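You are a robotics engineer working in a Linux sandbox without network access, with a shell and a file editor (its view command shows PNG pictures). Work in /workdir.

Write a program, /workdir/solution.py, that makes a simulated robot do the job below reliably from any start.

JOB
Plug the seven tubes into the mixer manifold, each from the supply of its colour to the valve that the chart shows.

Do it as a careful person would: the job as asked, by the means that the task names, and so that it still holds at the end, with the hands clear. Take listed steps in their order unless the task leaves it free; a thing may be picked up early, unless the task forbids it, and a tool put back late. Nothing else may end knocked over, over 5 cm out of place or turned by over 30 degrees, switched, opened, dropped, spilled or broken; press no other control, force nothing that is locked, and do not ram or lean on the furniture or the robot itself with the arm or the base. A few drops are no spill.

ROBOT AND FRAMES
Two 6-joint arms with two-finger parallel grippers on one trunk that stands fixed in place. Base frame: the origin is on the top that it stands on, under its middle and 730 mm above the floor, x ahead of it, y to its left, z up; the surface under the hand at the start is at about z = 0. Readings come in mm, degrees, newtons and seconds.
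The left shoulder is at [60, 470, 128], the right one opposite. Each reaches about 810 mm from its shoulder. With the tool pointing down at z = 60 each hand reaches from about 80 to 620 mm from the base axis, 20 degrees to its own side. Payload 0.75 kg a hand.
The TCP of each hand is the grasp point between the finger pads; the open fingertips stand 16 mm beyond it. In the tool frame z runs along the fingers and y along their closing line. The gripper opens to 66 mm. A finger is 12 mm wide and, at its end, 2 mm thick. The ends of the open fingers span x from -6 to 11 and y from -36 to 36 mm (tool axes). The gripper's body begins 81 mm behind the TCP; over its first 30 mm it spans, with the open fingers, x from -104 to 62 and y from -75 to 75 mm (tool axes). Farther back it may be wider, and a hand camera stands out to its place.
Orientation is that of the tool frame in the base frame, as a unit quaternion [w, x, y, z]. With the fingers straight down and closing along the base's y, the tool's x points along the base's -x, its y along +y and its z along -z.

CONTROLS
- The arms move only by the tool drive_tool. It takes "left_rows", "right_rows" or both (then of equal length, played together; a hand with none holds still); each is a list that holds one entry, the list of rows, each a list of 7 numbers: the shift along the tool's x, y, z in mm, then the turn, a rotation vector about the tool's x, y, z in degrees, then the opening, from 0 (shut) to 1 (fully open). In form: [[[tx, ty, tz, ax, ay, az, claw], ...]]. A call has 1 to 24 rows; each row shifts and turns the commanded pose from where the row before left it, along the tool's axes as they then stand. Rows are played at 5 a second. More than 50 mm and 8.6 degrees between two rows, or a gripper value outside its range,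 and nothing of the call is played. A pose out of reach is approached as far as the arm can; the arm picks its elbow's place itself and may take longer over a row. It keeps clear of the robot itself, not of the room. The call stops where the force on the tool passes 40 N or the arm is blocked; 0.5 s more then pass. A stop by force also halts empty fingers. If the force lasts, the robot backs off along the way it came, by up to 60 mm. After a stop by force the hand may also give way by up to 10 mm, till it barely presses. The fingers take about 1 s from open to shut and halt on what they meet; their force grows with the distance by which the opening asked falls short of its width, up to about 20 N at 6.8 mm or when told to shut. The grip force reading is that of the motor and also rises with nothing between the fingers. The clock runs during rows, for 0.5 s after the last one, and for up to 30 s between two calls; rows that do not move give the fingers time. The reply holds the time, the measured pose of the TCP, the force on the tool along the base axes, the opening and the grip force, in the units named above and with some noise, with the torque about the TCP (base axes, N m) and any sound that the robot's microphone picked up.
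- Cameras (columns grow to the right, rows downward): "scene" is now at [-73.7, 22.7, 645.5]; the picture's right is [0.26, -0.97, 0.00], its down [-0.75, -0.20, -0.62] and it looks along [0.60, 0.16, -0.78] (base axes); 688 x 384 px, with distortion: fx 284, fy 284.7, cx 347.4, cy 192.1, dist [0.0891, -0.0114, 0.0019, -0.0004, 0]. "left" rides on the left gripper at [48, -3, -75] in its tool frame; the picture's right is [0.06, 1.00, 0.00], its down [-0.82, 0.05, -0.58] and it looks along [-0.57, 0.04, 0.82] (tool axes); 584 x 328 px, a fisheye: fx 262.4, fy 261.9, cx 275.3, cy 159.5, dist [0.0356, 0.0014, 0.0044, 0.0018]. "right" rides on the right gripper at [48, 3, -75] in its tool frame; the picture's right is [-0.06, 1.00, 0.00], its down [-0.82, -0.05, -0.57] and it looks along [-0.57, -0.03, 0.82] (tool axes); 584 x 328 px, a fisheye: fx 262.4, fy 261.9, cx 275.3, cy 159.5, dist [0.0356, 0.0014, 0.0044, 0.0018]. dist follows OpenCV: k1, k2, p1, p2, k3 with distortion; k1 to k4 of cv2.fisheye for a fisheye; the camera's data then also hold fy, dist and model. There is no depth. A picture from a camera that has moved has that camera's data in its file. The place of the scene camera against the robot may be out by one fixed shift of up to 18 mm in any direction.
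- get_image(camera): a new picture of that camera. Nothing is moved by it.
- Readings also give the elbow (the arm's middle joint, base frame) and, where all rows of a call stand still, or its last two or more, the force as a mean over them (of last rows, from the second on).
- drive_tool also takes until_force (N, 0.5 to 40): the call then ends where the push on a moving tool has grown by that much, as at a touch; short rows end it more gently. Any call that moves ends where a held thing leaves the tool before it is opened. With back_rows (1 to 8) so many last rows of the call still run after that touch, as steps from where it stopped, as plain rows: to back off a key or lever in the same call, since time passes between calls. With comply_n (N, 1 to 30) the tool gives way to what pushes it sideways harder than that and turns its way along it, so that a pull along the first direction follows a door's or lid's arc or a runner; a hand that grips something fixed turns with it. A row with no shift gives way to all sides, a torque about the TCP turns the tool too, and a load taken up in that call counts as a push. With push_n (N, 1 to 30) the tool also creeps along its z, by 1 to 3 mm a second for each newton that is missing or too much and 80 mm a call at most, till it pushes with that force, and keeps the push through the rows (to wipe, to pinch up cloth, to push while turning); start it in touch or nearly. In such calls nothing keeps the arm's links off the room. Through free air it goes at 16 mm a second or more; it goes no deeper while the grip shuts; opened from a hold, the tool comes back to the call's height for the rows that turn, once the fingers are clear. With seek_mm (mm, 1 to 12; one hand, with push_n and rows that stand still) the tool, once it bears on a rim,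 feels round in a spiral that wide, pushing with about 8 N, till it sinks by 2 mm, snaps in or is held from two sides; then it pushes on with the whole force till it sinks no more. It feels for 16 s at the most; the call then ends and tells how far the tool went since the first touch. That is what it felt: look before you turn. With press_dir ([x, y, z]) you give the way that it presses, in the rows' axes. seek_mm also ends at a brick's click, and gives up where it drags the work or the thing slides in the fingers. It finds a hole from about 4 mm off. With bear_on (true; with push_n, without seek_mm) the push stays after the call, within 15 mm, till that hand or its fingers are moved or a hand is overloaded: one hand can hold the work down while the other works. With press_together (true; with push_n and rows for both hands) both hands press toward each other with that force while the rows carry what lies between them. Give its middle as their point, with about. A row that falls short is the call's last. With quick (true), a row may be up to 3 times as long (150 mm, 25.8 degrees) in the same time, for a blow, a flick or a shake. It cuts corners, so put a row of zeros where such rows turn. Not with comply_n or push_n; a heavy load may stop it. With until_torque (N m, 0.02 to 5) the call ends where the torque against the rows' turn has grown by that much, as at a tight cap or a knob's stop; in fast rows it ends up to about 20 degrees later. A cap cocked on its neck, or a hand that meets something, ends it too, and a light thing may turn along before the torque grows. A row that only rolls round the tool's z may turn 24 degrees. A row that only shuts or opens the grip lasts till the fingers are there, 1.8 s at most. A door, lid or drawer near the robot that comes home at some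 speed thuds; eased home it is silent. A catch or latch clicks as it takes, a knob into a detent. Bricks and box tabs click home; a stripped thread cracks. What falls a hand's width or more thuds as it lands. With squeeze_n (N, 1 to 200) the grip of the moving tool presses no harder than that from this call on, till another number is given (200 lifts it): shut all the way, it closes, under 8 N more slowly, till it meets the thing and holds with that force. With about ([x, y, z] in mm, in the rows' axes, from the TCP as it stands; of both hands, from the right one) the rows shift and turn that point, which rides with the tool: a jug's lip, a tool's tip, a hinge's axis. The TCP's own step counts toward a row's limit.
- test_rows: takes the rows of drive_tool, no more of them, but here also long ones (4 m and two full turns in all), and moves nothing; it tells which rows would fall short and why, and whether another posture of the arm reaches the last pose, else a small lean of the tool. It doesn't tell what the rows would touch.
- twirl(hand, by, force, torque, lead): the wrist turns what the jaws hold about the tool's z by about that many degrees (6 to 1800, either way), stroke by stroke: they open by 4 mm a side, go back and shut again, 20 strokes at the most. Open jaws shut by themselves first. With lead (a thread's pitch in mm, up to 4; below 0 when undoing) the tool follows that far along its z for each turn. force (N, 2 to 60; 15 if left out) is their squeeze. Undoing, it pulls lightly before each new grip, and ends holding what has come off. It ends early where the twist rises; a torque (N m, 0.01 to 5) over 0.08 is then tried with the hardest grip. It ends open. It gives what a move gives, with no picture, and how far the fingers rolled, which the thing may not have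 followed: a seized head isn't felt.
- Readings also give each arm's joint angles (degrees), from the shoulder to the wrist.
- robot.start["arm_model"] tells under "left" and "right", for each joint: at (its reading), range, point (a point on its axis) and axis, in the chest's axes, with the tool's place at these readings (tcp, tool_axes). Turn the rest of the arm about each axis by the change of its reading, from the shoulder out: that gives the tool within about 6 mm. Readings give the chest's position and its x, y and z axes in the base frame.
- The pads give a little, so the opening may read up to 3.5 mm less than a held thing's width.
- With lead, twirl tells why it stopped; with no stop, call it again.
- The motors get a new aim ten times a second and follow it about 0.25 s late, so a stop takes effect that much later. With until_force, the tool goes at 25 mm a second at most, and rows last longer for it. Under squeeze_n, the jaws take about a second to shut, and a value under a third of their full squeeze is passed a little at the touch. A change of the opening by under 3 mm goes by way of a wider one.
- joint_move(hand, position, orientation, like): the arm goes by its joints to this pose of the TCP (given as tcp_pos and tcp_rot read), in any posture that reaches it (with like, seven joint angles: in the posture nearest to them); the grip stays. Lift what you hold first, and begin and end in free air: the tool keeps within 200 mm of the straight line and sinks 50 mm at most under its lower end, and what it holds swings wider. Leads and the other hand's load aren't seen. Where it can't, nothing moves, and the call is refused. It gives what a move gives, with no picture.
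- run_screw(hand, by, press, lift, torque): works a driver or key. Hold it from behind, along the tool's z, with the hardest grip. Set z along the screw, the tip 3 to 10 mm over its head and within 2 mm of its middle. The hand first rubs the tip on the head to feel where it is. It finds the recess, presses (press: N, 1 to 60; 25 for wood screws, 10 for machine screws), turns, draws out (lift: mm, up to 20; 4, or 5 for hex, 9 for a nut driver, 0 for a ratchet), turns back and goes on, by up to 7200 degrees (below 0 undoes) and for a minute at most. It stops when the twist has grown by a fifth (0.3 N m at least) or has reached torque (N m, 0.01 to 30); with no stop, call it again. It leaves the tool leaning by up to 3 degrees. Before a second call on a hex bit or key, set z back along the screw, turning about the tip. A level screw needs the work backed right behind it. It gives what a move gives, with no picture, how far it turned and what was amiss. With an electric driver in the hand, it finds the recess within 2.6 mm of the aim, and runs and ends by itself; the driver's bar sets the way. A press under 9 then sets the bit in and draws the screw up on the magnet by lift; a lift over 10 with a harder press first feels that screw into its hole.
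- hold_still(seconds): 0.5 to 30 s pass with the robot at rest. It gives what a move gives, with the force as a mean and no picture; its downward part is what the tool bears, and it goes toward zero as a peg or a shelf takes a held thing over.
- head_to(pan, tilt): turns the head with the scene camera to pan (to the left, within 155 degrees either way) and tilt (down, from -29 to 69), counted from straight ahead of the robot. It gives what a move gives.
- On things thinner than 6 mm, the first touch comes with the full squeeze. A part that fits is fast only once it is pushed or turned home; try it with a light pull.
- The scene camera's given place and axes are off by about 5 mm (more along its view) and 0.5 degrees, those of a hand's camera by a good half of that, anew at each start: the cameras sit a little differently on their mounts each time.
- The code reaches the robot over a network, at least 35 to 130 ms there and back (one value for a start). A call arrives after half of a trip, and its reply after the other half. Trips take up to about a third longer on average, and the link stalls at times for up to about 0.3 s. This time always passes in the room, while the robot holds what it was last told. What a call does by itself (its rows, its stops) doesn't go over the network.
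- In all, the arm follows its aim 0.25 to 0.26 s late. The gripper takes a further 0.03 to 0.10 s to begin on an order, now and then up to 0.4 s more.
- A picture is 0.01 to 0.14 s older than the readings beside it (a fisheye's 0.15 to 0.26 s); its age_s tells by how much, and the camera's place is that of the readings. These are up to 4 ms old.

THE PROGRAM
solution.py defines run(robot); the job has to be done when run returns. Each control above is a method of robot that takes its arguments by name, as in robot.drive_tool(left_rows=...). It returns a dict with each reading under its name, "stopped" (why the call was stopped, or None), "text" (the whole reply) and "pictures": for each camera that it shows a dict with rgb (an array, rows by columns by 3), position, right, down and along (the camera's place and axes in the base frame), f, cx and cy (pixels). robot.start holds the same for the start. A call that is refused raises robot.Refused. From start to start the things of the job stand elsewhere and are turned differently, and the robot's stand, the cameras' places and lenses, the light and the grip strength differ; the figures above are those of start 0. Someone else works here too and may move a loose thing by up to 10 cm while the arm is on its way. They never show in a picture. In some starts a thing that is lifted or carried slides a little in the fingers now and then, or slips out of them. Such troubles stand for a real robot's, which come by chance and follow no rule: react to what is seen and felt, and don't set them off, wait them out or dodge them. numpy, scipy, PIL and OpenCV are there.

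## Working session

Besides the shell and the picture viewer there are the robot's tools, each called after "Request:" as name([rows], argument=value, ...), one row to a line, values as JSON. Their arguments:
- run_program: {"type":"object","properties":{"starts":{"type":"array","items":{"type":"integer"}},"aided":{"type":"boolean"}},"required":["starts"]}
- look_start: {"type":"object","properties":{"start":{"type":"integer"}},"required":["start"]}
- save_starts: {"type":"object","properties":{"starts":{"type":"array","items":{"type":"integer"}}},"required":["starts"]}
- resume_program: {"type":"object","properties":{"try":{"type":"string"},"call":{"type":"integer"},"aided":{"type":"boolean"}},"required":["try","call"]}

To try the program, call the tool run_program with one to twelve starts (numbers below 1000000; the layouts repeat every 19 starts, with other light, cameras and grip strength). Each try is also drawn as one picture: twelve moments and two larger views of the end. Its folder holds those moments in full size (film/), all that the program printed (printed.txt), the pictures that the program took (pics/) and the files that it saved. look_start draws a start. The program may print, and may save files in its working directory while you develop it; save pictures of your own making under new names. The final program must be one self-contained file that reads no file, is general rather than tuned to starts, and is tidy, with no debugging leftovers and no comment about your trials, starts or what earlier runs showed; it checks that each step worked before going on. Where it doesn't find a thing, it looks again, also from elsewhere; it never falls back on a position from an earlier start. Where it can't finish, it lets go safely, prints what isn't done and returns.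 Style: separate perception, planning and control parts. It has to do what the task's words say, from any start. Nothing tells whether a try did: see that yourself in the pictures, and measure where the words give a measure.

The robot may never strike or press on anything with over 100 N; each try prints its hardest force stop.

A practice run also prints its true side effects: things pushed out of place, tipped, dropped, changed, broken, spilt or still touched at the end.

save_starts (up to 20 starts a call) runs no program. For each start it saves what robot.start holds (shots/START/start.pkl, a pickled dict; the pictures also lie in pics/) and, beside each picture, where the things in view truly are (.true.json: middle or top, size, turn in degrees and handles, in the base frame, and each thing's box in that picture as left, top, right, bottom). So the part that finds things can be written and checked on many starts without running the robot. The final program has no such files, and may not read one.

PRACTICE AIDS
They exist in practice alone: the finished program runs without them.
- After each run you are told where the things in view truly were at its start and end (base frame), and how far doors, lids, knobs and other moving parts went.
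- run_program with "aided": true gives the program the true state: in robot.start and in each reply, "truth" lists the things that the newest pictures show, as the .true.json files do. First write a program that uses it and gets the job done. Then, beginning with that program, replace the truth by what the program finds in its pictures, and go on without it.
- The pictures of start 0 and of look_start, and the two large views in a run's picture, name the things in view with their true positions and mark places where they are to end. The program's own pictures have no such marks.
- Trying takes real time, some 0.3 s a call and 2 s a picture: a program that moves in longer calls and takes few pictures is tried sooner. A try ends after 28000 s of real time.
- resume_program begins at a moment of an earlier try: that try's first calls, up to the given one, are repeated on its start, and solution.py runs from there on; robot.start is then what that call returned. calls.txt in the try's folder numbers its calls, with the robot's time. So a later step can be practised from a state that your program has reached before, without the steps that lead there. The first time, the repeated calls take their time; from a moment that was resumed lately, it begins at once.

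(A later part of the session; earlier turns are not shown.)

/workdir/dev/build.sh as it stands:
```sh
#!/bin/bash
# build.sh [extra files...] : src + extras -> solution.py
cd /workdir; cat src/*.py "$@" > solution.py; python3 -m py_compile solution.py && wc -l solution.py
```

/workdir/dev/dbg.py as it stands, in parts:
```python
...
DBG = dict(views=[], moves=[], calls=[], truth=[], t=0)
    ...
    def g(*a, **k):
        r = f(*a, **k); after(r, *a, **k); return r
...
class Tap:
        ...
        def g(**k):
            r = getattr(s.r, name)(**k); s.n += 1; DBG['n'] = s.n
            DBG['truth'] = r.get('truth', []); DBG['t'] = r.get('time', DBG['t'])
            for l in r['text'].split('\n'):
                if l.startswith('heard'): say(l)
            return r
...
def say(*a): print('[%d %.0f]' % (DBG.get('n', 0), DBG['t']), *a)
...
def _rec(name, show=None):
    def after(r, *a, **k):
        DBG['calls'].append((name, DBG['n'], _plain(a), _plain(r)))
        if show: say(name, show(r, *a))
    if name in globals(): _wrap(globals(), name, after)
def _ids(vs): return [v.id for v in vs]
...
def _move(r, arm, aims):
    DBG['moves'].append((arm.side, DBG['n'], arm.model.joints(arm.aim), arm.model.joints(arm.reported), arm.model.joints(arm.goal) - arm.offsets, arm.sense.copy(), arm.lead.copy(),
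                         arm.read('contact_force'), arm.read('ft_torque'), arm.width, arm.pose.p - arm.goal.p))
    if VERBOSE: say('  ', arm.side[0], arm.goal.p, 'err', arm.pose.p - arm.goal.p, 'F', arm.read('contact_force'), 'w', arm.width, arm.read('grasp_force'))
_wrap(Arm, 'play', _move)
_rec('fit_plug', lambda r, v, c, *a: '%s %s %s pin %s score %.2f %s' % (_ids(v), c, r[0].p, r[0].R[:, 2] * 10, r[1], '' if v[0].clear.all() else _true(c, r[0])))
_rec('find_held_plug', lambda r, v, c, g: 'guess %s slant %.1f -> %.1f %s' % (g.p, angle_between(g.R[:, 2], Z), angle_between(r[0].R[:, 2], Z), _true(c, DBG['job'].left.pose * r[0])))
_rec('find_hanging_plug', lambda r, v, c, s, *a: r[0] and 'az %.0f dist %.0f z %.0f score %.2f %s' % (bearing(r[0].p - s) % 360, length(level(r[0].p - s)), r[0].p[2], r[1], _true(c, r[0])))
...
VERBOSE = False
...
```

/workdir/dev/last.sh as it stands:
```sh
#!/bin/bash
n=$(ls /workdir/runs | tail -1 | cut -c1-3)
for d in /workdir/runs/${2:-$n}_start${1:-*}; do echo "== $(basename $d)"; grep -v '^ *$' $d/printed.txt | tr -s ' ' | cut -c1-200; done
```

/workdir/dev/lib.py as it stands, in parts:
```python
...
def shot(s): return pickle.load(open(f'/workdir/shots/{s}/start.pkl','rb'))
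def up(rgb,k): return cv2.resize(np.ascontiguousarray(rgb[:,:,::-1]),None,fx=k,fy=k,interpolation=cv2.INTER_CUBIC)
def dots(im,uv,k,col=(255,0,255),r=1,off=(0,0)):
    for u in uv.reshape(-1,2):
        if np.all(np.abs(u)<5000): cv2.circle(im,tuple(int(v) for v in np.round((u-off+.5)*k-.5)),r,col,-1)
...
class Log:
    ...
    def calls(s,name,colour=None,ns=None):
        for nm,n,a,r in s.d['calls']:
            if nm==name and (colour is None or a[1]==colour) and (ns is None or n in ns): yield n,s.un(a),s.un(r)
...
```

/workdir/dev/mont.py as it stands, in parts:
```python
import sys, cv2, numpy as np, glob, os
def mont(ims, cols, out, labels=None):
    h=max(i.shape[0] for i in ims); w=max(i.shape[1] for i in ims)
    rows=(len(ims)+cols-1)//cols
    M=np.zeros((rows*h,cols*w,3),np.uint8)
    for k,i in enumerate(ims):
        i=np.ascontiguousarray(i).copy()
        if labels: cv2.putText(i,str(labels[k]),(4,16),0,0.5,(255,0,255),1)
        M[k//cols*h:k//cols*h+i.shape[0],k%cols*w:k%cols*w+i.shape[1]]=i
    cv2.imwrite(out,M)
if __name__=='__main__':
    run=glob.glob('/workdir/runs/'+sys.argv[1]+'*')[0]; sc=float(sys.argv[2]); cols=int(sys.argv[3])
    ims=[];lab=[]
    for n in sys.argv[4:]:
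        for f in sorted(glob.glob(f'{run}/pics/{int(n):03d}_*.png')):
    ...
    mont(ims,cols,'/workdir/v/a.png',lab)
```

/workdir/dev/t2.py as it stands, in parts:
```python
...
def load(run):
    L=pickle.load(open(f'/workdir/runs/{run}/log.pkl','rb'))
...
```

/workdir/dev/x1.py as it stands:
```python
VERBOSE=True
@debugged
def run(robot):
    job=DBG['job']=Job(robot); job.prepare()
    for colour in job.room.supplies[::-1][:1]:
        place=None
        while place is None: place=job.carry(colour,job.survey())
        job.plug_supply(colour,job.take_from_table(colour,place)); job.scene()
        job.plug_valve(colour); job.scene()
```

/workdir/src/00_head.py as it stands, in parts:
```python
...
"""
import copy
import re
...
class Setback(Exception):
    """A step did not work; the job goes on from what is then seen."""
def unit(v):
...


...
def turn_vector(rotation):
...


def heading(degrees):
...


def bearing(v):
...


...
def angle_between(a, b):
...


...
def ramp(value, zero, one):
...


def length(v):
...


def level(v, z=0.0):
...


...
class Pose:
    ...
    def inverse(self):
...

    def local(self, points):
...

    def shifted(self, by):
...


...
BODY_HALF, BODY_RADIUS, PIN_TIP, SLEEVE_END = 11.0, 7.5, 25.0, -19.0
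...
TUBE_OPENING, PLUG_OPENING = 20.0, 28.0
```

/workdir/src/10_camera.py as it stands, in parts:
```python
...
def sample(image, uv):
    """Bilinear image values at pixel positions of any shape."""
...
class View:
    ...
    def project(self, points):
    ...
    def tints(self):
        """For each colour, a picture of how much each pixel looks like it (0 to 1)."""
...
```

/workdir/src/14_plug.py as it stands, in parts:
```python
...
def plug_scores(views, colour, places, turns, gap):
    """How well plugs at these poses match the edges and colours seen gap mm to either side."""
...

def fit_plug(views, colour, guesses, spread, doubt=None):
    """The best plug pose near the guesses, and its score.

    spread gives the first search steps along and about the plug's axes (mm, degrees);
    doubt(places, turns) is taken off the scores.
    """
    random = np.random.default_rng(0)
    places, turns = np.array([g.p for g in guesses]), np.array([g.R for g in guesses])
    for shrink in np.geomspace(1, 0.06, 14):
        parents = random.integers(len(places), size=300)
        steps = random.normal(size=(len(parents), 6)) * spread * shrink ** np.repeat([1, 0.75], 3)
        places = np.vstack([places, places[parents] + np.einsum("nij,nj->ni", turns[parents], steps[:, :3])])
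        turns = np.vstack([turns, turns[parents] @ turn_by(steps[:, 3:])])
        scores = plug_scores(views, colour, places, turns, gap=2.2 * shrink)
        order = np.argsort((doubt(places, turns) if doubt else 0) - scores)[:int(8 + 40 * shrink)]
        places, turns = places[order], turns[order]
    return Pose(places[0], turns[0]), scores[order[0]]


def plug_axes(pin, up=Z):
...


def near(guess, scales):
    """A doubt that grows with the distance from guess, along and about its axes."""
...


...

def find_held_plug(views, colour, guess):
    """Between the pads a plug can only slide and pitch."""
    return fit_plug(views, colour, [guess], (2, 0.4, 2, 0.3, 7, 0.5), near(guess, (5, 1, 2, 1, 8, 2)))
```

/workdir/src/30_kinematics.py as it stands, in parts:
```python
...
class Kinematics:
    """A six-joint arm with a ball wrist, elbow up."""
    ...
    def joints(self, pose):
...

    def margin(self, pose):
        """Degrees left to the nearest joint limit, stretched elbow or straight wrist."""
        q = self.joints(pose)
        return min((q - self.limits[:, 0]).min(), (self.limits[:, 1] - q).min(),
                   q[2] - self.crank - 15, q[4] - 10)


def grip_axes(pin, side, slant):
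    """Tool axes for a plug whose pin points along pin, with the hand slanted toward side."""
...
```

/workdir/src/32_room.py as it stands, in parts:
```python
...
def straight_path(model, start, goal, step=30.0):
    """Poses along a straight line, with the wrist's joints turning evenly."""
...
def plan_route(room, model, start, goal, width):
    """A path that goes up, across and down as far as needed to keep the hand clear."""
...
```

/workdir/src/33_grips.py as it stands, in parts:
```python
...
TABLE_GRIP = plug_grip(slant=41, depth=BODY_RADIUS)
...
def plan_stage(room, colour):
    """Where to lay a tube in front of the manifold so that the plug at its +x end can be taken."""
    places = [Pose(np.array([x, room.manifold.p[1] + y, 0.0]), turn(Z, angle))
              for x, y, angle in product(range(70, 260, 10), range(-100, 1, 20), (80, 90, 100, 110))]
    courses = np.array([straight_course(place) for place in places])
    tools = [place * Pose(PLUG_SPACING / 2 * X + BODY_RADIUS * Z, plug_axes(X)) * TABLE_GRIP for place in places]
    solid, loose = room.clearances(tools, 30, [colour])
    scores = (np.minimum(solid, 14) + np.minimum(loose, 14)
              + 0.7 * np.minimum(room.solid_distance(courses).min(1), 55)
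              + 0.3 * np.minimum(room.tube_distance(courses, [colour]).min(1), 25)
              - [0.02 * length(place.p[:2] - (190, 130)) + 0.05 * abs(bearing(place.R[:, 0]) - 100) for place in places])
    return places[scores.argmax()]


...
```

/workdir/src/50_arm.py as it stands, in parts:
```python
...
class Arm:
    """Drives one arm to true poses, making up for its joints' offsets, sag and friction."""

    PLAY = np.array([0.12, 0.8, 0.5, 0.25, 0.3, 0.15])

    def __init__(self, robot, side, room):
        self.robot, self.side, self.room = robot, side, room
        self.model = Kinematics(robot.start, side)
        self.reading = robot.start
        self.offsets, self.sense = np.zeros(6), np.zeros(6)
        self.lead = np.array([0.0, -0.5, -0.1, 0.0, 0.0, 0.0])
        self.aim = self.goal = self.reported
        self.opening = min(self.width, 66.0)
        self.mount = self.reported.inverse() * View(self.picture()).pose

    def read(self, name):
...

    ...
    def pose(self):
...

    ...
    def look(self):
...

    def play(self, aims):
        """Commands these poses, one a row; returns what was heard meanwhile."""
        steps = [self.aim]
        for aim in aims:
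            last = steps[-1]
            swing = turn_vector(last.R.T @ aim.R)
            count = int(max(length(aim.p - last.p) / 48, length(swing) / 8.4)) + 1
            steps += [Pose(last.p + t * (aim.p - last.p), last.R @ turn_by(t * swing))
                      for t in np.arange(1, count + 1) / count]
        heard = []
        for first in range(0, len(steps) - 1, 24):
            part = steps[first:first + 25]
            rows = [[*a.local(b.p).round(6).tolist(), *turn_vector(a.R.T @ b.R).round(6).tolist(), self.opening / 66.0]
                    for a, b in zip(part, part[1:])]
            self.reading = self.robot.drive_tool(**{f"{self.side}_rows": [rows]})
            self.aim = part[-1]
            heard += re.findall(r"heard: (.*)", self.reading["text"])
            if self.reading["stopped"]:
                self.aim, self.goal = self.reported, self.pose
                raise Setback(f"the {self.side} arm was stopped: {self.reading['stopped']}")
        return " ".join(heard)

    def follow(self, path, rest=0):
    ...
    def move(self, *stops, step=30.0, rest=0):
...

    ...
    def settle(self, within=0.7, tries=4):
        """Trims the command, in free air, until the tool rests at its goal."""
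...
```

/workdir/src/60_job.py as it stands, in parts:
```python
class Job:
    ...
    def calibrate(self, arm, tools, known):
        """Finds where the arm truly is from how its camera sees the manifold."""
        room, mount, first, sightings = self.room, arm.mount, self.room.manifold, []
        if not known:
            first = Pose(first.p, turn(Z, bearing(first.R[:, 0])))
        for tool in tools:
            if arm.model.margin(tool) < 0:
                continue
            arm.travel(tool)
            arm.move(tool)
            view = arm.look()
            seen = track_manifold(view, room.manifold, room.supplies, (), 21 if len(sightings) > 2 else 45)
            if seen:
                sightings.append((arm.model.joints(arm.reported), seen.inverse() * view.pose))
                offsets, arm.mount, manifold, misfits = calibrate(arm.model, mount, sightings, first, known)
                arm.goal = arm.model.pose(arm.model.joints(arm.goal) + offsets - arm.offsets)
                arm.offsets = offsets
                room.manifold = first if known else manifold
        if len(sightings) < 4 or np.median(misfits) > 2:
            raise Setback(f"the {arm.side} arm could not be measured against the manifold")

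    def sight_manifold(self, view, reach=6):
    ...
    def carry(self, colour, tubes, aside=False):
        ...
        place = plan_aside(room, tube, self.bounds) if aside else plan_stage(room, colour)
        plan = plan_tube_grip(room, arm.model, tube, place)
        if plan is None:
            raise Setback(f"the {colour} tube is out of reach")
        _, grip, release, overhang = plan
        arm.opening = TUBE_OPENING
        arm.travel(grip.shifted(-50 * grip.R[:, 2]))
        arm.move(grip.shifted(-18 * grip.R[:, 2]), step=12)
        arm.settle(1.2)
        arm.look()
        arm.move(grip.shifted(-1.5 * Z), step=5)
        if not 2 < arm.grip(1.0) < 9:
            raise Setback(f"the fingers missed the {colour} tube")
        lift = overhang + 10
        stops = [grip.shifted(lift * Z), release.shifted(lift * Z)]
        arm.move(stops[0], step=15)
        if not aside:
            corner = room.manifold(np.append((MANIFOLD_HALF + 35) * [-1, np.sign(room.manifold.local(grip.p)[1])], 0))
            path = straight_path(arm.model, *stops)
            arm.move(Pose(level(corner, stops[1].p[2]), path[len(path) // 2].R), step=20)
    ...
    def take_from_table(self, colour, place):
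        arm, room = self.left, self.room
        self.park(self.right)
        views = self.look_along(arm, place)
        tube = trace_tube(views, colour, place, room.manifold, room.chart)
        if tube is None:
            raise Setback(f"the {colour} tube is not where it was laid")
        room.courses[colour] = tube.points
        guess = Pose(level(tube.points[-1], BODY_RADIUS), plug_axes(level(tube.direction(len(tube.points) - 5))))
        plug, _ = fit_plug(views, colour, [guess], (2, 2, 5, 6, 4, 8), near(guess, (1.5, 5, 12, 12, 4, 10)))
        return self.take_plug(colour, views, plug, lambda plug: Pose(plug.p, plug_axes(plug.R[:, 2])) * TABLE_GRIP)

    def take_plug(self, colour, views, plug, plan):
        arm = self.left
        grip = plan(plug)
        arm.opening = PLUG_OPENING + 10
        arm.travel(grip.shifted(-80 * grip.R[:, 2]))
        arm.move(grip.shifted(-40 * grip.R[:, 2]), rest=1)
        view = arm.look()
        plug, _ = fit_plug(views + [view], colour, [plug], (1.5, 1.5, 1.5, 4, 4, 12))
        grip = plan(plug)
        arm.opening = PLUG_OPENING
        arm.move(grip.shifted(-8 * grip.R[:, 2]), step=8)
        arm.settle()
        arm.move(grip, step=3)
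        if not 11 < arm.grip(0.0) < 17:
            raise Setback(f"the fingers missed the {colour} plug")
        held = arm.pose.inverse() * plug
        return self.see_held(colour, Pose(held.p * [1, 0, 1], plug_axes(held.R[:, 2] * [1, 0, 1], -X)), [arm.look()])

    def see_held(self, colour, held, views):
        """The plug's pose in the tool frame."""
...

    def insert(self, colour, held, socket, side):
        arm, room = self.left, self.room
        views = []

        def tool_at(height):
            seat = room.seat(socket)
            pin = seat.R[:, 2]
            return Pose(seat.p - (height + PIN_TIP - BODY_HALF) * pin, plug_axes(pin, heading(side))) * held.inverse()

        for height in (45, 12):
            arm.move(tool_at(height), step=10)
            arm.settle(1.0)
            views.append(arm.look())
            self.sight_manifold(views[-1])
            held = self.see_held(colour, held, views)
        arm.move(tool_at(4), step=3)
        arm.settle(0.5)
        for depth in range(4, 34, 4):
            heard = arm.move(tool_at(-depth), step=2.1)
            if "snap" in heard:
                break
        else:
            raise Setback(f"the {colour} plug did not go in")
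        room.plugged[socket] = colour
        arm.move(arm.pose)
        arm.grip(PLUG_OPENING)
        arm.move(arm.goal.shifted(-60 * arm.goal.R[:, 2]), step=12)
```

```bash
cd /workdir && sed -n '74,90p' runs/011_start0/calls.txt | cut -c1-260; python3 - <<'E'
import pickle
s=pickle.load(open('/workdir/shots/0/start.pkl','rb')); print(s.keys())
L=pickle.load(open('/workdir/runs/010_start0/log.pkl','rb')); print(L[2][1]['text']); print(L[2][1].keys())
E
cat > dev/t13.py <<'E'
exec(open('/workdir/dev/lib.py').read())
L=Log('011_start0')
for sd in ('left','right'):
  K=Kinematics(shot(0),sd); prev=None
  for side,n,qc,qr,qg,s,lead,F,T,w,e in L.d['moves']:
    if side!=sd: continue
    if n<75 and prev is not None: print(sd[0],n,'q',np.round(qr).astype(int),'s',np.round(s).astype(int),'cmd-q',qc-qr)
    prev=qr
E
python3 dev/t13.py | tr -s ' ' | awk 'NR%2==0'
```

```text
74 123.3 s drive_tool
75 124.0 s drive_tool
76 125.2 s drive_tool
77 125.2 s get_image
78 127.3 s drive_tool
79 128.1 s drive_tool
80 128.9 s drive_tool
81 129.6 s drive_tool
82 130.4 s drive_tool
83 131.5 s drive_tool
84 132.7 s drive_tool
85 132.7 s get_image
86 135.8 s drive_tool
87 141.2 s drive_tool
88 146.5 s drive_tool
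89 150.9 s drive_tool
90 152.4 s drive_tool
dict_keys(['stopped', 'text', 'time', 'left_tcp_pos', 'left_tcp_rot', 'left_contact_force', 'left_ft_torque', 'left_width', 'left_grasp_force', 'left_joint angles', 'left_elbow', 'right_tcp_pos', 'right_tcp_rot', 'right_contact_force', 'right_ft_torque', 'right_width', 'right_grasp_force', 'right_joint angles', 'right_elbow', 'chest position', 'chest axes', 'head pan, tilt', 'pictures', 'arm_model'])
time: 7.6
left_tcp_pos: [367.5, 241.0, 95.0]
left_tcp_rot: [0.004, -0.001, 1.0, 0.001]
left_contact_force: [1.0, -0.8, 2.0]
left_ft_torque: [0.09, 0.05, 0.04]
left_width: 65.9
left_grasp_force: 0.1
left_joint angles: [36.9, 9.3, 0.0, 104.2, -0.4, 66.3, 37.1]
left_elbow: [146.1, 405.9, 414.0]
right_tcp_pos: [395.2, -469.1, 203.0]
right_tcp_rot: [-0.008, 0.0, 1.0, 0.002]
right_contact_force: [0.4, 0.6, -0.7]
right_ft_torque: [-0.02, -0.04, 0.0]
right_width: 65.9
right_grasp_force: 0.0
right_joint angles: [0.1, -3.8, 0.0, 99.2, 0.2, 85.5, 0.0]
right_elbow: [100.0, -470.1, 430.9]
left joints allow a turn about the tool's z of: [210.0, -130.0]
chest position: [0.1, 0.0, 128.1]
chest axes: [[1.0, 0.0, 0.0], [0.0, 1.0, 0.0], [0.0, 0.0, 1.0]]
head pan, tilt: [19.9, 53.0]
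dict_keys(['stopped', 'text', 'time', 'left_tcp_pos', 'left_tcp_rot', 'left_contact_force', 'left_ft_torque', 'left_width', 'left_grasp_force', 'left_joint angles', 'left_elbow', 'right_tcp_pos', 'right_tcp_rot', 'right_contact_force', 'right_ft_torque', 'right_width', 'right_grasp_force', 'right_joint angles', 'right_elbow', "left joints allow a turn about the tool's z of", 'chest position', 'chest axes', 'head pan, tilt', 'truth'])
l 9 q [47 10 87 0 83 47] s [ 1 1 -1 1 -1 1] cmd-q [ 0.1 0.27 -0.9 0.26 0.2 0.13]
l 12 q [ 47 28 67 -1 86 127] s [-1 1 -1 -1 1 1] cmd-q [-0.03 -0.06 -0.21 0.14 0.12 0.38]
l 15 q [ 11 13 109 48 61 75] s [-1 -1 1 1 -1 -1] cmd-q [-0.17 -1.16 0.64 0.4 -0.16 -0.17]
l 18 q [29 21 98 49 51 90] s [ 1 1 -1 0 -1 1] cmd-q [ 0.01 0.05 -0.03 0.54 -0.5 -0.15]
l 22 q [ 41 21 80 -1 81 -118] s [ 1 -1 -1 -1 1 -1] cmd-q [ 0.2 -1.44 -0.14 0.16 -0.08 -0.29]
l 25 q [ 67 21 99 -51 55 -84] s [ 1 -1 1 -1 -1 1] cmd-q [-0.02 -1.38 0.24 0.04 -0.41 0.1 ]
l 28 q [ 52 -5 135 -61 38 -81] s [-1 -1 1 -1 -1 -1] cmd-q [-0.24 -0.61 0.06 0.57 -0.38 -1.03]
l 49 q [ 16 17 78 -11 98 19] s [ 1 1 -1 -1 -1 1] cmd-q [-0.21 0.59 -0.53 -0.23 -0.45 0.14]
l 52 q [-2 11 85 6 91 1] s [-1 -1 1 1 -1 -1] cmd-q [ 0.01 -1.33 0.71 -0.04 -0.49 -0.53]
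l 55 q [ 3 28 81 -1 72 -165] s [ 1 1 -1 -1 -1 -1] cmd-q [ 0.16 0.16 -0.44 -0.41 -0.22 -0.18]
l 57 q [ 3 30 84 -1 67 -165] s [-1 -1 1 -1 1 1] cmd-q [-0.24 -1.59 0.49 -0.24 0.13 0.19]
l 60 q [ 3 32 85 -1 64 -165] s [-1 1 1 -1 -1 1] cmd-q [ 0.02 0.09 0.56 -0.37 -0.4 0.29]
l 62 q [ 3 25 71 -1 86 -165] s [-1 -1 -1 -1 1 1] cmd-q [-0.02 -1.76 -0.07 -0.1 0.03 0.02]
l 64 q [ 74 1 104 -2 77 1] s [ 1 1 -1 -1 1 1] cmd-q [-0.18 0.11 -0.69 0.67 0.03 -0.32]
l 66 q [ 73 12 118 -2 52 1] s [ 1 1 1 -1 -1 1] cmd-q [ 0.1 0.16 -0.05 0.82 0.2 -0.66]
l 68 q [ 64 5 97 3 100 -19] s [-1 1 -1 1 1 -1] cmd-q [-0.23 0.11 -0.23 0.5 -0.04 -0.47]
l 71 q [ 84 2 100 -9 97 3] s [ 1 -1 1 -1 -1 1] cmd-q [ 0.02 -0.86 0.02 0.11 -0.27 -0.15]
r 32 q [ 62 29 75 -21 43 -76] s [-1 1 -1 1 -1 -1] cmd-q [-0.24 0.07 -0.95 1.02 -0.34 -1.01]
r 35 q [63 38 52 -6 71 16] s [ 0 1 -1 1 1 1] cmd-q [-0.2 -0.08 -0.63 0.88 0.18 -0.01]
r 38 q [46 53 30 35 85 38] s [-1 1 -1 1 1 1] cmd-q [-0.1 0.12 -0.48 1.17 -0.03 0.04]
r 41 q [52 40 63 32 51 66] s [ 1 -1 1 -1 -1 1] cmd-q [-0.06 -1.95 0.37 0.89 -0.35 -0.16]
r 44 q [ 58 41 55 0 62 -38] s [ 1 0 -1 -1 1 -1] cmd-q [-0.09 -1.03 0.01 1.03 -0.4 -0.55]
r 47 q [ 48 -31 104 1 106 47] s [-1 -1 -1 1 1 1] cmd-q [-1.12 -0.6 -0.47 0.66 0.3 -0.8 ]
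```

```bash
cd /workdir && cat > dev/x2.py <<'E'
@debugged
def run(robot):
    job=DBG['job']=Job(robot); arm=job.left
    np.set_printoptions(precision=2)
    R=grip_axes(-Z,Y,42); g=Pose(np.array([420.,120,190]),R)
    arm.move(Pose(np.array([340.,300,300]),R),g.shifted(40*Z),g)
    def pr(): print(arm.model.joints(arm.aim)-arm.model.joints(arm.reported), arm.sense.round().astype(int), arm.pose.p-arm.goal.p, np.delete(arm.read('joint angles'),2)-arm.model.joints(arm.reported))
    for i in range(14):
        arm.follow([g.shifted(-2*i*Z)]); pr()
    print('rest')
    for i in range(4):
        arm.follow([arm.goal]); pr()
    print('hold')
    for i in range(3):
        arm.reading=robot.hold_still(seconds=2); pr()
    print('limit')
    q=arm.model.joints(arm.goal.shifted(100*Z))
    for a in (150,170,179,170,150):
        q[5]=a; arm.move(arm.model.pose(q)); pr(); print([l for l in arm.reading['text'].split('\n') if not l.startswith(('left_','right_','chest','head','time'))])
E
dev/build.sh dev/dbg.py dev/x2.py
```

```text
1339 solution.py
```

Request:
run_program(starts=[0], aided=true)

```text
start 0: the program ran to its end; ended at 33 s after 29 calls; force stops 0; side effects: none; picture: runs/012_start0/film.png
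truly, at the start (base frame, mm): brown tube middle [448.0, 405.0, 5.0]; brown plug middle [327.0, 399.0, 7.0], turned 94.0 degrees; brown plug middle [570.0, 409.0, 7.0], turned 91.0 degrees; white tube middle [261.0, -110.0, 5.0]; white plug middle [140.0, -128.0, 7.0], turned 98.0 degrees; white plug middle [382.0, -93.0, 7.0], turned 98.0 degrees; yellow tube middle [481.0, 481.0, 5.0]; yellow plug middle [359.0, 475.0, 7.0], turned 93.0 degrees; yellow plug middle [603.0, 487.0, 7.0], turned 93.0 degrees; green tube middle [349.0, -2.0, 5.0]; green plug middle [227.0, 1.0, 7.0], turned 89.0 degrees; green plug middle [471.0, -5.0, 7.0], turned 89.0 degrees; orange tube middle [366.0, 370.0, 5.0]; orange plug middle [244.0, 368.0, 7.0], turned 91.0 degrees; orange plug middle [488.0, 373.0, 7.0], turned 91.0 degrees; blue tube middle [369.0, -52.0, 5.0]
truly, at the end (base frame, mm): brown tube middle [448.0, 405.0, 5.0]; brown plug middle [327.0, 399.0, 7.0], turned 94.0 degrees; brown plug middle [570.0, 409.0, 7.0], turned 91.0 degrees; white tube middle [261.0, -110.0, 5.0]; white plug middle [140.0, -128.0, 7.0], turned 98.0 degrees; white plug middle [382.0, -93.0, 7.0], turned 98.0 degrees; yellow tube middle [481.0, 481.0, 5.0]; yellow plug middle [359.0, 475.0, 7.0], turned 93.0 degrees; yellow plug middle [603.0, 487.0, 7.0], turned 93.0 degrees; green tube middle [349.0, -2.0, 5.0]; green plug middle [227.0, 1.0, 7.0], turned 89.0 degrees; green plug middle [471.0, -5.0, 7.0], turned 89.0 degrees; orange tube middle [366.0, 370.0, 5.0]; orange plug middle [244.0, 368.0, 7.0], turned 91.0 degrees; orange plug middle [488.0, 373.0, 7.0], turned 91.0 degrees; blue tube middle [369.0, -52.0, 5.0]
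```

```bash
cd /workdir && dev/last.sh
```

```text
== 012_start0
[ 0.06 0.15 0.52 0.56 -0.42 -0.29] [ 1 1 1 1 -1 -1] [ 0. 0.1 -1.2] [ 0.04 -0.09 0.16 0.14 -0.12 -0.15]
[ 0.05 0.24 0.46 0.58 -0.44 -0.33] [ 1 1 1 1 -1 -1] [-0.4 0.2 -0.8] [ 0.02 0.01 0.04 0.12 -0.08 -0.23]
[ 0.05 0.11 0.53 0.6 -0.37 -0.38] [ 1 1 1 1 -1 -1] [ 0.2 0. -1.5] [ 0.02 -0.11 0.15 0.2 -0.14 -0.2 ]
[ 0.05 0.19 0.5 0.58 -0.43 -0.32] [ 1 1 1 1 -1 -1] [-0.2 0.1 -1. ] [ 0.02 -0.02 0.05 0.14 -0.14 -0.17]
[ 0.04 0.31 0.38 0.62 -0.26 -0.29] [ 1 1 1 1 -1 -1] [-0.2 0.3 -0.8] [ 0.01 -0. -0.03 0.14 0.09 -0.16]
[ 0.07 0.3 0.31 0.5 -0.31 -0.12] [ 1 1 1 1 -1 -1] [-0.5 0.4 -1.1] [ 0.04 -0.01 -0.05 -0.02 0. -0.01]
[ 0.08 0.19 0.61 0.56 -0.43 -0.32] [ 1 1 1 1 -1 -1] [ 0.3 0. -0.3] [ 0.05 -0.01 0.09 -0.02 -0.15 -0.14]
[ 0.04 0.31 0.52 0.61 -0.46 -0.33] [ 1 1 1 1 -1 -1] [-0.4 0.1 0.1] [ 0.01 0.01 -0.04 0.09 -0.03 -0.16]
[ 0.05 0.31 0.47 0.58 -0.43 -0.27] [ 1 1 1 1 -1 -1] [-0.4 0.2 -0.2] [ 0.02 0. -0.04 0.01 -0.04 -0.03]
[ 0.09 0.28 0.48 0.48 -0.31 -0.23] [ 1 1 1 1 -1 -1] [ 0.2 0.1 -0.1] [ 0.06 0.07 -0.07 -0.04 0.03 0.1 ]
[ 0.08 0.06 0.64 0.45 -0.27 -0.18] [ 1 1 1 1 -1 -1] [ 1. -0.4 -0.9] [ 0.06 0.05 -0.06 -0.02 0.03 0.12]
[ 0.04 0.1 0.59 0.57 -0.3 -0.38] [ 1 1 1 1 -1 -1] [ 0.5 -0.3 -1.1] [ 0.01 -0.02 0.05 0.04 -0.04 -0.09]
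[ 0.08 0.08 0.48 0.34 -0.36 0.05] [ 1 1 1 1 -1 -1] [ 0. -0.3 -1.6] [ 0.05 -0.06 0.01 -0.05 -0.05 0.12]
[ 0.04 0.15 0.68 0.63 -0.4 -0.5 ] [ 1 1 1 1 -1 -1] [ 0.5 -0.3 -0.3] [ 0.01 0. 0.07 0.09 -0.04 -0.13]
rest
[ 0.04 0.08 0.76 0.71 -0.49 -0.57] [ 1 1 1 1 -1 -1] [ 0.5 -0.3 -0.6] [ 0.01 -0.07 0.15 0.16 -0.13 -0.21]
[ 0.04 0.1 0.7 0.68 -0.46 -0.53] [ 1 1 1 1 -1 -1] [ 0.4 -0.2 -0.8] [ 0.01 -0.05 0.09 0.14 -0.1 -0.17]
[ 0.05 0.07 0.71 0.68 -0.45 -0.52] [ 1 1 1 1 -1 -1] [ 0.5 -0.2 -0.9] [ 0.02 -0.07 0.1 0.14 -0.09 -0.15]
[ 0.03 0.06 0.66 0.66 -0.4 -0.49] [ 1 1 1 1 -1 -1] [ 0.4 -0.3 -1.2] [ 0. 0.02 0.05 0.11 -0.04 -0.23]
hold
[ 0.04 0.05 0.45 0.44 -0.3 -0.26] [ 1 1 1 1 -1 -1] [-0.1 -0.3 -2.2] [ 0.01 0. -0.06 -0.1 0.06 -0. ]
[-0.04 0.09 0.32 0.54 -0.07 -0.45] [ 1 1 1 1 -1 -1] [-0.2 -0.4 -2.7] [-0.06 0.04 -0.19 0.1 0.19 -0.18]
[-0.02 0.02 0.46 0.62 -0.28 -0.39] [ 1 1 1 1 -1 -1] [-0.2 -0.3 -2.7] [-0.04 0.07 0.05 0.18 -0.02 -0.13]
limit
[ 0.03 -1.22 -0.34 0.37 0.25 0.02] [ 1 -1 -1 -1 1 1] [0.5 0.6 1.1] [-0. 0.01 0.03 0.09 -0.06 -0.13]
["left joints allow a turn about the tool's z of: [320.0, -20.0]"]
[-0.07 -1.2 0.08 0.32 -0.16 0.11] [ 1 -1 -1 -1 1 1] [-0.6 -0.2 3.6] [-0. 0.02 -0.05 -0.05 0.03 -0.04]
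["left joints allow a turn about the tool's z of: [340.0, 0.0]"]
[ 0.01 -1.21 0.08 -0.03 -0.02 4.25] [ 1 -1 -1 -1 1 1] [-0.1 -0.6 4.4] [-0.01 0.02 -0.05 -0. -0.03 -0. ]
['left hand out of reach, approached as far as the arm can: row 2 (row 2: joint 6 at its end (1 is at the shoulder); short by 1.0 mm and 4.0 degrees)', "left joints allow a turn about the tool's z of:
[ 0.03 -1.19 0.06 0.05 -0.09 3.79] [ 1 -1 -1 -1 1 -1] [-0.2 -0.2 4.2] [ 0. -0.06 0.03 -0.03 -0. -0.06]
["left joints allow a turn about the tool's z of: [340.0, -10.0]"]
[ 0.03 -1.13 0.08 0.27 -0.23 3.31] [ 1 -1 -1 -1 1 -1] [-0.4 0.5 4.2] [ 0. -0.01 0.05 0.1 -0.14 -0.04]
["left joints allow a turn about the tool's z of: [320.0, -30.0]"]
[29 33] real 22.01070785522461
```

```bash
cd /workdir && cat > dev/t13.py <<'E'
exec(open('/workdir/dev/lib.py').read())
L=Log('011_start0'); K=Kinematics(shot(0),'left')
def jac(q):
    P=K.pose(q); J=[]
    for e in np.eye(6):
        Q=K.pose(q+.01*e); J.append(np.append((Q.p-P.p)/1000,np.radians(turn_vector(Q.R@P.R.T)))/np.radians(.01))
    return np.array(J).T
A=[];B=[];N=[]
for side,n,qc,qr,qg,s,lead,F,T,w,e in L.d['moves']:
    if side=='left': A.append(qc-qr); B.append(jac(qr).T@np.append(F,T)); N.append(n)
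A=np.array(A);B=np.array(B);N=np.array(N)
for m in (N<74,N>90):
  for j in range(6):
    p=np.polyfit(B[m,j],A[m,j],1); print(j,'deg/Nm',p,'res',np.std(A[m,j]-np.polyval(p,B[m,j])).round(2),'tau range',B[m,j].min().round(2),B[m,j].max().round(2))
for n,a,b in zip(N,A,B):
    if n>106: print(n,a,b)
E
python3 dev/t13.py | tr -s ' '
```

```text
0 deg/Nm [ 0.04 -0.01] res 0.17 tau range -0.61 0.78
1 deg/Nm [-0.37 -0.46] res 0.68 tau range -3.45 1.11
2 deg/Nm [-0.36 0. ] res 0.28 tau range -2.23 1.89
3 deg/Nm [-0.98 0.13] res 0.35 tau range -0.2 0.15
4 deg/Nm [ 0.11 -0.16] res 0.25 tau range -1.04 1.1
5 deg/Nm [-5.76 -0.13] res 0.37 tau range -0.03 0.04
0 deg/Nm [-0.23 0.11] res 0.2 tau range -0.84 1.28
1 deg/Nm [-0.22 3.69] res 0.61 tau range -6.96 1.61
2 deg/Nm [-0.34 -3.08] res 0.28 tau range -5.48 1.51
3 deg/Nm [-0.13 0.83] res 0.41 tau range -0.31 1.18
4 deg/Nm [0.03 1.71] res 0.2 tau range -1.39 0.99
5 deg/Nm [ 0.72 -0.44] res 0.61 tau range -0.1 0.05
107 [ 0.17 4.29 -2.71 1.19 1.66 -0.71] [-0.27 -0.68 -0.42 -0.1 -0.02 -0.03]
108 [ 0.19 4.15 -2.53 1.27 1.54 -0.94] [-0.09 -0.39 -0.41 -0.08 -0.1 -0.06]
109 [ 0.16 4.38 -2.27 1.13 1.5 -0.99] [-0.18 -3.37 -1.83 0.19 -0. -0.02]
110 [ 0.14 4.69 -2.16 0.98 1.41 -0.94] [-0.14 -4.25 -2.3 0.38 0.01 0.01]
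111 [-0.02 4.78 -1.94 0.77 1.68 -0.92] [ 0.47 -4.97 -2.8 0.61 -0.07 0.01]
112 [-0.15 4.95 -1.71 0.78 1.57 -0.99] [ 0.61 -5.57 -3.96 0.78 -0.73 -0.03]
113 [-0.25 5.03 -1.55 0.47 1.74 -0.95] [ 0.23 -6.71 -4.79 0.82 -0.95 -0.05]
114 [-0.43 4.98 -1.27 0.49 1.67 -0.93] [ 0.92 -6.96 -5.32 1.09 -1.21 -0.03]
115 [-0.55 5.05 -1.21 0.47 1.77 -0.88] [ 1.28 -6.79 -5.48 1.18 -1.39 -0.06]
```

```bash
cd /workdir && python3 - <<'E'
s=open('src/14_plug.py').read()
s=s.replace('''def fit_plug(views, colour, guesses, spread, doubt=None):''','''def fit_plug(views, colour, guesses, spread, doubt=None, score=plug_scores):''')
s=s.replace("scores = plug_scores(views, colour, places, turns, gap=2.2 * shrink)","scores = score(views, colour, places, turns, gap=2.2 * shrink)")
s=s[:s.index('def find_held_plug')]+'''def held_edges():
    """The edges of a plug seen from behind and a little from +x: place, direction, weight."""
    rows = []
    for z, radius, widest, step, shifts, weight in ((BODY_HALF, BODY_RADIUS, 45, 45, (-2, 0, 2), 1.3),
                                                    (-BODY_HALF, BODY_RADIUS, 135, 45, (-2, 0, 2), 1.0),
                                                    (-BODY_HALF, 5.2, 90, 30, (0,), 0.6),
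                                                    (SLEEVE_END, 3.6, 60, 30, (0,), 0.6)):
        for face in heading(np.arange(-widest, widest + 1, step)):
            across = np.cross(Z, face)
            rows += [(z * Z + radius * face + shift * across, across, weight) for shift in shifts]
    rows += [(z * Z + 1.082 * BODY_RADIUS * heading(angle), Z, 0.5)
             for z in (-6, 0, 6) for angle in (-67.5, -22.5, 22.5, 67.5)]
    return [np.array(column) for column in zip(*rows)]


HELD_EDGES = held_edges()
HELD_FACES = (BODY_RADIUS * heading(np.array([-45, 0, 45]))[:, None] + np.outer(np.linspace(-7, 7, 6), Z)).reshape(-1, 3)


def held_scores(views, colour, places, turns, gap):
    """As plug_scores, for a plug between the fingers; its side faces must be in sight and even."""
    points, along, weight = HELD_EDGES
    total = 0.0
    for view in views:
        uv, ahead, faces = (view.project(np.einsum("nij,kj->nki", turns, p) + places[:, None])
                            for p in (points, points + along, HELD_FACES))
        across = unit((ahead - uv)[..., ::-1] * [1, -1]) * max(1.0, 1.5 * gap)
        a, b = sample(view.balanced, uv + across), sample(view.balanced, uv - across)
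        step = length(a - b) / (length(a + b) / 2 + 0.2)
        edge = step / (step + 0.15)
        shades = sample(view.balanced, faces).reshape(len(places), 3, -1, 3)
        uneven = length(np.ptp(shades, axis=2)) / (length(shades.mean(2)) + 0.2)
        painted = sample(view.tints[colour], faces).reshape(len(places), 3, -1).mean(2)
        in_sight = ramp(np.sum((view.pose.p - places) * turns[:, :, 0], -1), 12, 22)
        edge[:, :9] *= np.repeat(in_sight[:, None] * ramp(uneven, 1.0, 0.15) * (0.8 + 0.4 * painted), 3, axis=1)
        total += edge @ weight / weight.sum()
    return total / len(views)


def find_held_plug(views, colour, guess):
    """Between the pads a plug can only slide and pitch."""
    return fit_plug(views, colour, [guess], (1.5, 0.4, 2, 0.3, 6, 0.5), near(guess, (5, 1, 2, 1, 8, 2)), held_scores)
'''
open('src/14_plug.py','w').write(s)
s=open('dev/lib.py').read()
s+='''
def draw_held(v,plug,half=40,k=4):
    c=np.round(v.project(plug.p)).astype(int); im=up(cv2.getRectSubPix(v.rgb,(2*half+1,2*half+1),tuple(map(float,c))),k)
    dots(im,v.project(plug(HELD_EDGES[0])),k,(255,255,0),1,c-half); return im
'''
open('dev/lib.py','w').write(s)
E
cat > dev/t11.py <<'E'
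exec(open('/workdir/dev/lib.py').read())
import time
L=Log('011_start0'); ims=[];lab=[]; g0=None
for n,a,r in L.calls('find_held_plug'):
    v=a[0][-1]; g0=g0 or a[2]; t=time.time()
    r=find_held_plug([v],'red',g0); print(r[0].p,angle_between(r[0].R[:,2],Z),r[1],r[0](25*Z),time.time()-t)
    ims.append(draw_held(v,r[0],40,5)); lab.append('%.2f'%r[1])
    for sl in (25,35,40,45,50,55):
        g=Pose(r[0].p,plug_axes([-np.sin(np.radians(sl)),0,np.cos(np.radians(sl))],-X))
        p,s=fit_plug([v],'red',[g],(2,.4,2,.3,0.1,.5),None,held_scores)
        print(' ',v.id,sl,p.p,round(s,3),end='')
    print()
mont(ims,3,'v/a.png',lab)
E
python3 dev/t11.py
```

```text
[ 4.81  0.08 13.49] 40.5539917023063 0.6132970832142177 [-11.45   0.22  32.48] 0.15945219993591309
  20 25 [ 5.34  0.02 12.2 ] 0.389  20 35 [ 2.94 -0.07 13.74] 0.427  20 40 [ 4.66  0.09 13.77] 0.61  20 45 [ 2.73  0.23 17.  ] 0.54  20 50 [ 1.14  0.05 21.72] 0.441  20 55 [ 8.49  0.13 11.88] 0.432
[ 4.54  0.14 13.76] 44.42778096640871 0.6350976225467551 [-12.96   0.01  31.62] 0.14649033546447754
  21 25 [ 5.88  0.34 19.04] 0.461  21 35 [ 3.98  0.56 19.26] 0.507  21 40 [ 4.05  0.5  17.68] 0.56  21 45 [ 3.81  0.19 14.96] 0.641  21 50 [ 1.85  0.28 18.15] 0.57  21 55 [ 3.35 -0.03 11.43] 0.518
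[ 4.65  0.05 13.19] 45.32566848411713 0.5778640601499928 [-13.13  -0.08  30.76] 0.15119409561157227
  22 25 [ 6.11  0.31 18.79] 0.41  22 35 [ 7.27  0.49 18.48] 0.514  22 40 [ 4.61  0.27 16.16] 0.531  22 45 [ 4.08 -0.01 14.12] 0.585  22 50 [ 1.62 -0.13 17.77] 0.518  22 55 [ 4.49 -0.06  9.38] 0.46
```

View /workdir/v/a.png

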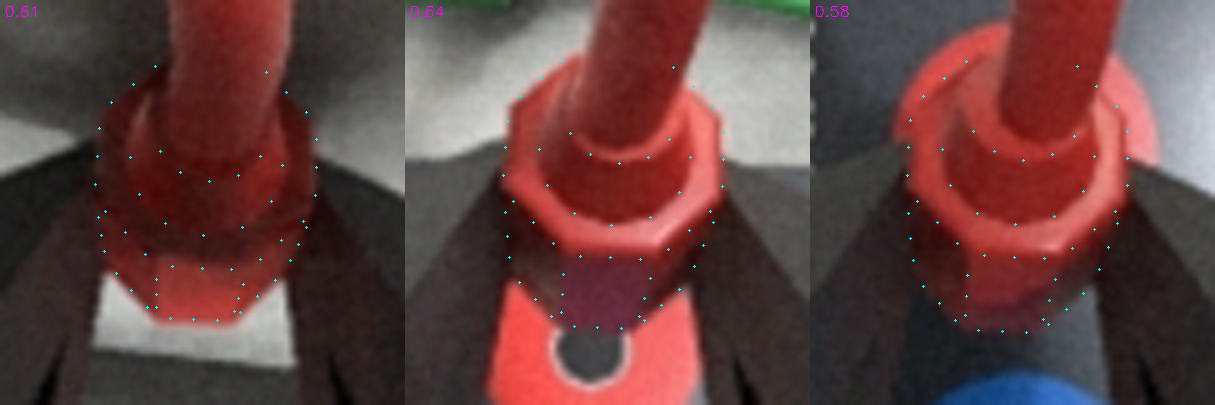

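```bash
cd /workdir && python3 - <<'E'
s=open('src/30_kinematics.py').read()
s=s.replace('''    def margin(self, pose):''','''    def torques(self, q, force):
        """The joint torques (N m) with which the tool exerts this force."""
        levers = [self.pose(q + 0.01 * joint).p - self.pose(q).p for joint in np.eye(6)]
        return np.dot(levers, force) / np.radians(0.01) / 1000

    def margin(self, pose):''')
open('src/30_kinematics.py','w').write(s)

s=open('src/50_arm.py').read()
s=s.replace('''    PLAY = np.array([0.12, 0.8, 0.5, 0.25, 0.3, 0.15])
''','''    # Degrees by which a joint's command must lead: for weight, for friction, and for each N m.
    SAG = np.array([0.0, -0.5, 0.0, 0.3, 0.0, -0.1])
    PLAY = np.array([0.08, 0.7, 0.45, 0.2, 0.3, 0.15])
    GIVE = np.array([0.55, 0.2, 0.26, 0.7, 0.7, 0.0])
''')
s=s.replace('''        self.offsets, self.sense = np.zeros(6), np.zeros(6)
        self.lead = np.array([0.0, -0.5, -0.1, 0.0, 0.0, 0.0])
''','''        self.offsets, self.sense, self.trim = np.zeros(6), np.zeros(6), np.zeros(3)
''')
s=s[:s.index('''            if self.reading["stopped"]''')]+'''            if self.reading["stopped"] or "out of reach" in self.reading["text"]:
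                why = self.reading["stopped"] or "out of reach"
                self.restart()
                raise Setback(f"the {self.side} arm fell short: {why}")
        return " ".join(heard)

    def restart(self):
        """After a move that fell short, commands count from where the tool has got to."""
        self.aim, self.goal, self.trim = self.reported, self.pose, np.zeros(3)
        if not self.reading["stopped"]:
            with contextlib.suppress(self.robot.Refused):
                self.reading = self.robot.joint_move(hand=self.side, position=self.read("tcp_pos").tolist(),
                                                     orientation=self.read("tcp_rot").tolist())

    def follow(self, path, rest=0, force=None):
        aims, before = [], self.model.joints(self.goal.shifted(self.trim))
        for pose in path:
            q = self.model.joints(pose.shifted(self.trim))
            self.sense = np.clip(self.sense + (q - before) / 0.05, -1, 1)
            command = q - self.offsets + self.SAG + self.PLAY * self.sense
            if force is not None:
                command += self.GIVE * self.model.torques(q, force)
            aims.append(self.model.pose(np.clip(command, *(self.model.limits + [1, -1]).T)))
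            before = q
        self.goal = path[-1]
        return self.play(aims + aims[-1:] * rest)

    def move(self, *stops, step=30.0, rest=0):
        stops = (self.goal,) + stops
        return self.follow([pose for a, b in zip(stops, stops[1:]) for pose in straight_path(self.model, a, b, step)], rest)

    def travel(self, goal):
        self.trim = np.zeros(3)
        self.follow(plan_route(self.room, self.model, self.goal, goal, max(self.width, self.opening)), rest=1)

    def error(self, point=(0, 0, 0)):
        return self.pose(point) - self.goal(point)

    def approach(self, goal, step, point=(0, 0, 0)):
        """Moves on from free air, making up for how far this point of the tool is off now."""
        error = 0.8 * self.error(point)
        self.trim, self.goal = self.trim - error, self.goal.shifted(error)
        return self.move(goal, step=step)

    def grip(self, opening):
        self.opening = opening
        self.play([self.aim] * 2)
        return self.width
'''
open('src/50_arm.py','w').write(s)
s=open('src/00_head.py').read().replace("import copy","import contextlib\nimport copy"); open('src/00_head.py','w').write(s)

s=open('src/33_grips.py').read()
s=s.replace("(80, 90, 100, 110))]","(65, 75, 85))]").replace("bearing(place.R[:, 0]) - 100)","bearing(place.R[:, 0]) - 80)")
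open('src/33_grips.py','w').write(s)

s=open('src/60_job.py').read()
s=s.replace('''            arm.travel(tool)
            arm.move(tool)
''','''            arm.travel(tool)
''')
s=s.replace('''        arm.settle(1.2)
        arm.look()
        arm.move(grip.shifted(-1.5 * Z), step=5)
''','''        arm.approach(grip.shifted(-2 * Z), step=5)
''')
s=s.replace('''Pose(plug.p, plug_axes(plug.R[:, 2])) * TABLE_GRIP)''','''Pose(plug.p - 2 * Z, plug_axes(plug.R[:, 2])) * TABLE_GRIP)''')
s=s.replace('''        arm.move(grip.shifted(-8 * grip.R[:, 2]), step=8)
        arm.settle()
        arm.move(grip, step=3)
''','''        arm.approach(grip.shifted(-10 * grip.R[:, 2]), step=8)
        arm.approach(grip, step=4)
''')
s=s[:s.index("    def insert(")]+'''    def insert(self, colour, held, socket, side):
        """Aims the held plug at the socket by eye, feels that it enters, and presses it home."""
        arm, room = self.left, self.room

        def tool_at(height, aside=0.0):
            seat = room.seat(socket)
            pin = seat.R[:, 2]
            middle = seat.p - (height + PIN_TIP - BODY_HALF) * pin + aside * heading(side)
            return Pose(middle, plug_axes(pin, heading(side))) * held.inverse()

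        def tip_height():
            return room.manifold.local((arm.pose * held)(PIN_TIP * Z))[2]

        arm.move(tool_at(45), step=10, rest=1)
        for aside in (None, 0, 0, 2.5, -2.5):
            if aside is not None:
                arm.approach(tool_at(16), step=8)
            view = arm.look()
            self.sight_manifold(view)
            held = self.see_held(colour, held, [view])
            if aside is None:
                continue
            tip = held(PIN_TIP * Z)
            for height in (10, 6, 4, 3, 2.5):
                arm.approach(tool_at(height, aside), 3.1, tip)
                if height < 5 and length(level(arm.error(tip))) < 0.6:
                    break
            arm.approach(tool_at(-6, aside), 2.5, tip)
            if tip_height() < -3.5:
                break
            arm.move(tool_at(25), step=5)
        else:
            raise Setback(f"the {colour} plug did not find its socket")
        for force in (3, 6, 9, 12, 14, 16, 18, 20, 22):
            if "snap" in arm.follow([tool_at(max(tip_height() - 3, -15), aside)], force=force * room.seat(socket).R[:, 2]):
                break
        else:
            raise Setback(f"the {colour} plug did not click in")
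        room.plugged[socket] = colour
        arm.move(arm.pose)
        arm.grip(PLUG_OPENING)
        arm.move(arm.goal.shifted(-60 * arm.goal.R[:, 2]), step=12)
'''
open('src/60_job.py','w').write(s)
s=open('dev/dbg.py').read().replace("arm.lead.copy()","arm.trim.copy()")
s=s.replace("_rec('fit_plug', lambda r, v, c, *a: '%s","_rec('fit_plug', lambda r, v, c, *a: not v[0].clear.all() and '%s").replace("if show: say(name, show(r, *a))","m = show and show(r, *a)\n        if m is not None and m is not False: say(name, m)")
s=s.replace("'guess %s slant %.1f -> %.1f %s' % (g.p, angle_between(g.R[:, 2], Z), angle_between(r[0].R[:, 2], Z),","'%s %s %s slant %.1f score %.2f %s' % (_ids(v), c, r[0].p, angle_between(r[0].R[:, 2], Z), r[1],")
s=s.replace("    if VERBOSE: say(","    if VERBOSE and any(f.name in VERBOSE for f in traceback.extract_stack()): say(").replace(", 'w', arm.width, arm.read('grasp_force'))",", 'w', arm.width)")
open('dev/dbg.py','w').write(s)
s=open('dev/x1.py').read().replace("VERBOSE=True","VERBOSE=('take_plug','insert')"); open('dev/x1.py','w').write(s)
E
dev/build.sh dev/dbg.py dev/x1.py
```

```text
1398 solution.py
```

Request:
run_program(starts=[0], aided=true)

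```text
start 0: the program ran to its end; ended at 152 s after 89 calls; force stops 0; side effects: none; picture: runs/013_start0/film.png
truly, at the start (base frame, mm): brown tube middle [448.0, 405.0, 5.0]; brown plug middle [327.0, 399.0, 7.0], turned 94.0 degrees; brown plug middle [570.0, 409.0, 7.0], turned 91.0 degrees; white tube middle [261.0, -110.0, 5.0]; white plug middle [140.0, -128.0, 7.0], turned 98.0 degrees; white plug middle [382.0, -93.0, 7.0], turned 98.0 degrees; yellow tube middle [481.0, 481.0, 5.0]; yellow plug middle [359.0, 475.0, 7.0], turned 93.0 degrees; yellow plug middle [603.0, 487.0, 7.0], turned 93.0 degrees; green tube middle [349.0, -2.0, 5.0]; green plug middle [227.0, 1.0, 7.0], turned 89.0 degrees; green plug middle [471.0, -5.0, 7.0], turned 89.0 degrees; orange tube middle [366.0, 370.0, 5.0]; orange plug middle [244.0, 368.0, 7.0], turned 91.0 degrees; orange plug middle [488.0, 373.0, 7.0], turned 91.0 degrees; blue tube middle [369.0, -52.0, 5.0]
truly, at the end (base frame, mm): brown tube middle [448.0, 405.0, 5.0]; brown plug middle [327.0, 399.0, 7.0], turned 94.0 degrees; brown plug middle [570.0, 409.0, 7.0], turned 91.0 degrees; white tube middle [261.0, -110.0, 5.0]; white plug middle [140.0, -128.0, 7.0], turned 98.0 degrees; white plug middle [382.0, -93.0, 7.0], turned 98.0 degrees; yellow tube middle [481.0, 481.0, 5.0]; yellow plug middle [359.0, 475.0, 7.0], turned 93.0 degrees; yellow plug middle [603.0, 487.0, 7.0], turned 93.0 degrees; green tube middle [349.0, -2.0, 5.0]; green plug middle [227.0, 1.0, 7.0], turned 89.0 degrees; green plug middle [471.0, -5.0, 7.0], turned 89.0 degrees; orange tube middle [366.0, 370.0, 5.0]; orange plug middle [244.0, 368.0, 7.0], turned 91.0 degrees; blue tube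 middle [369.0, -52.0, 5.0]; blue plug middle [248.0, -39.0, 7.0], turned 84.0 degrees
```

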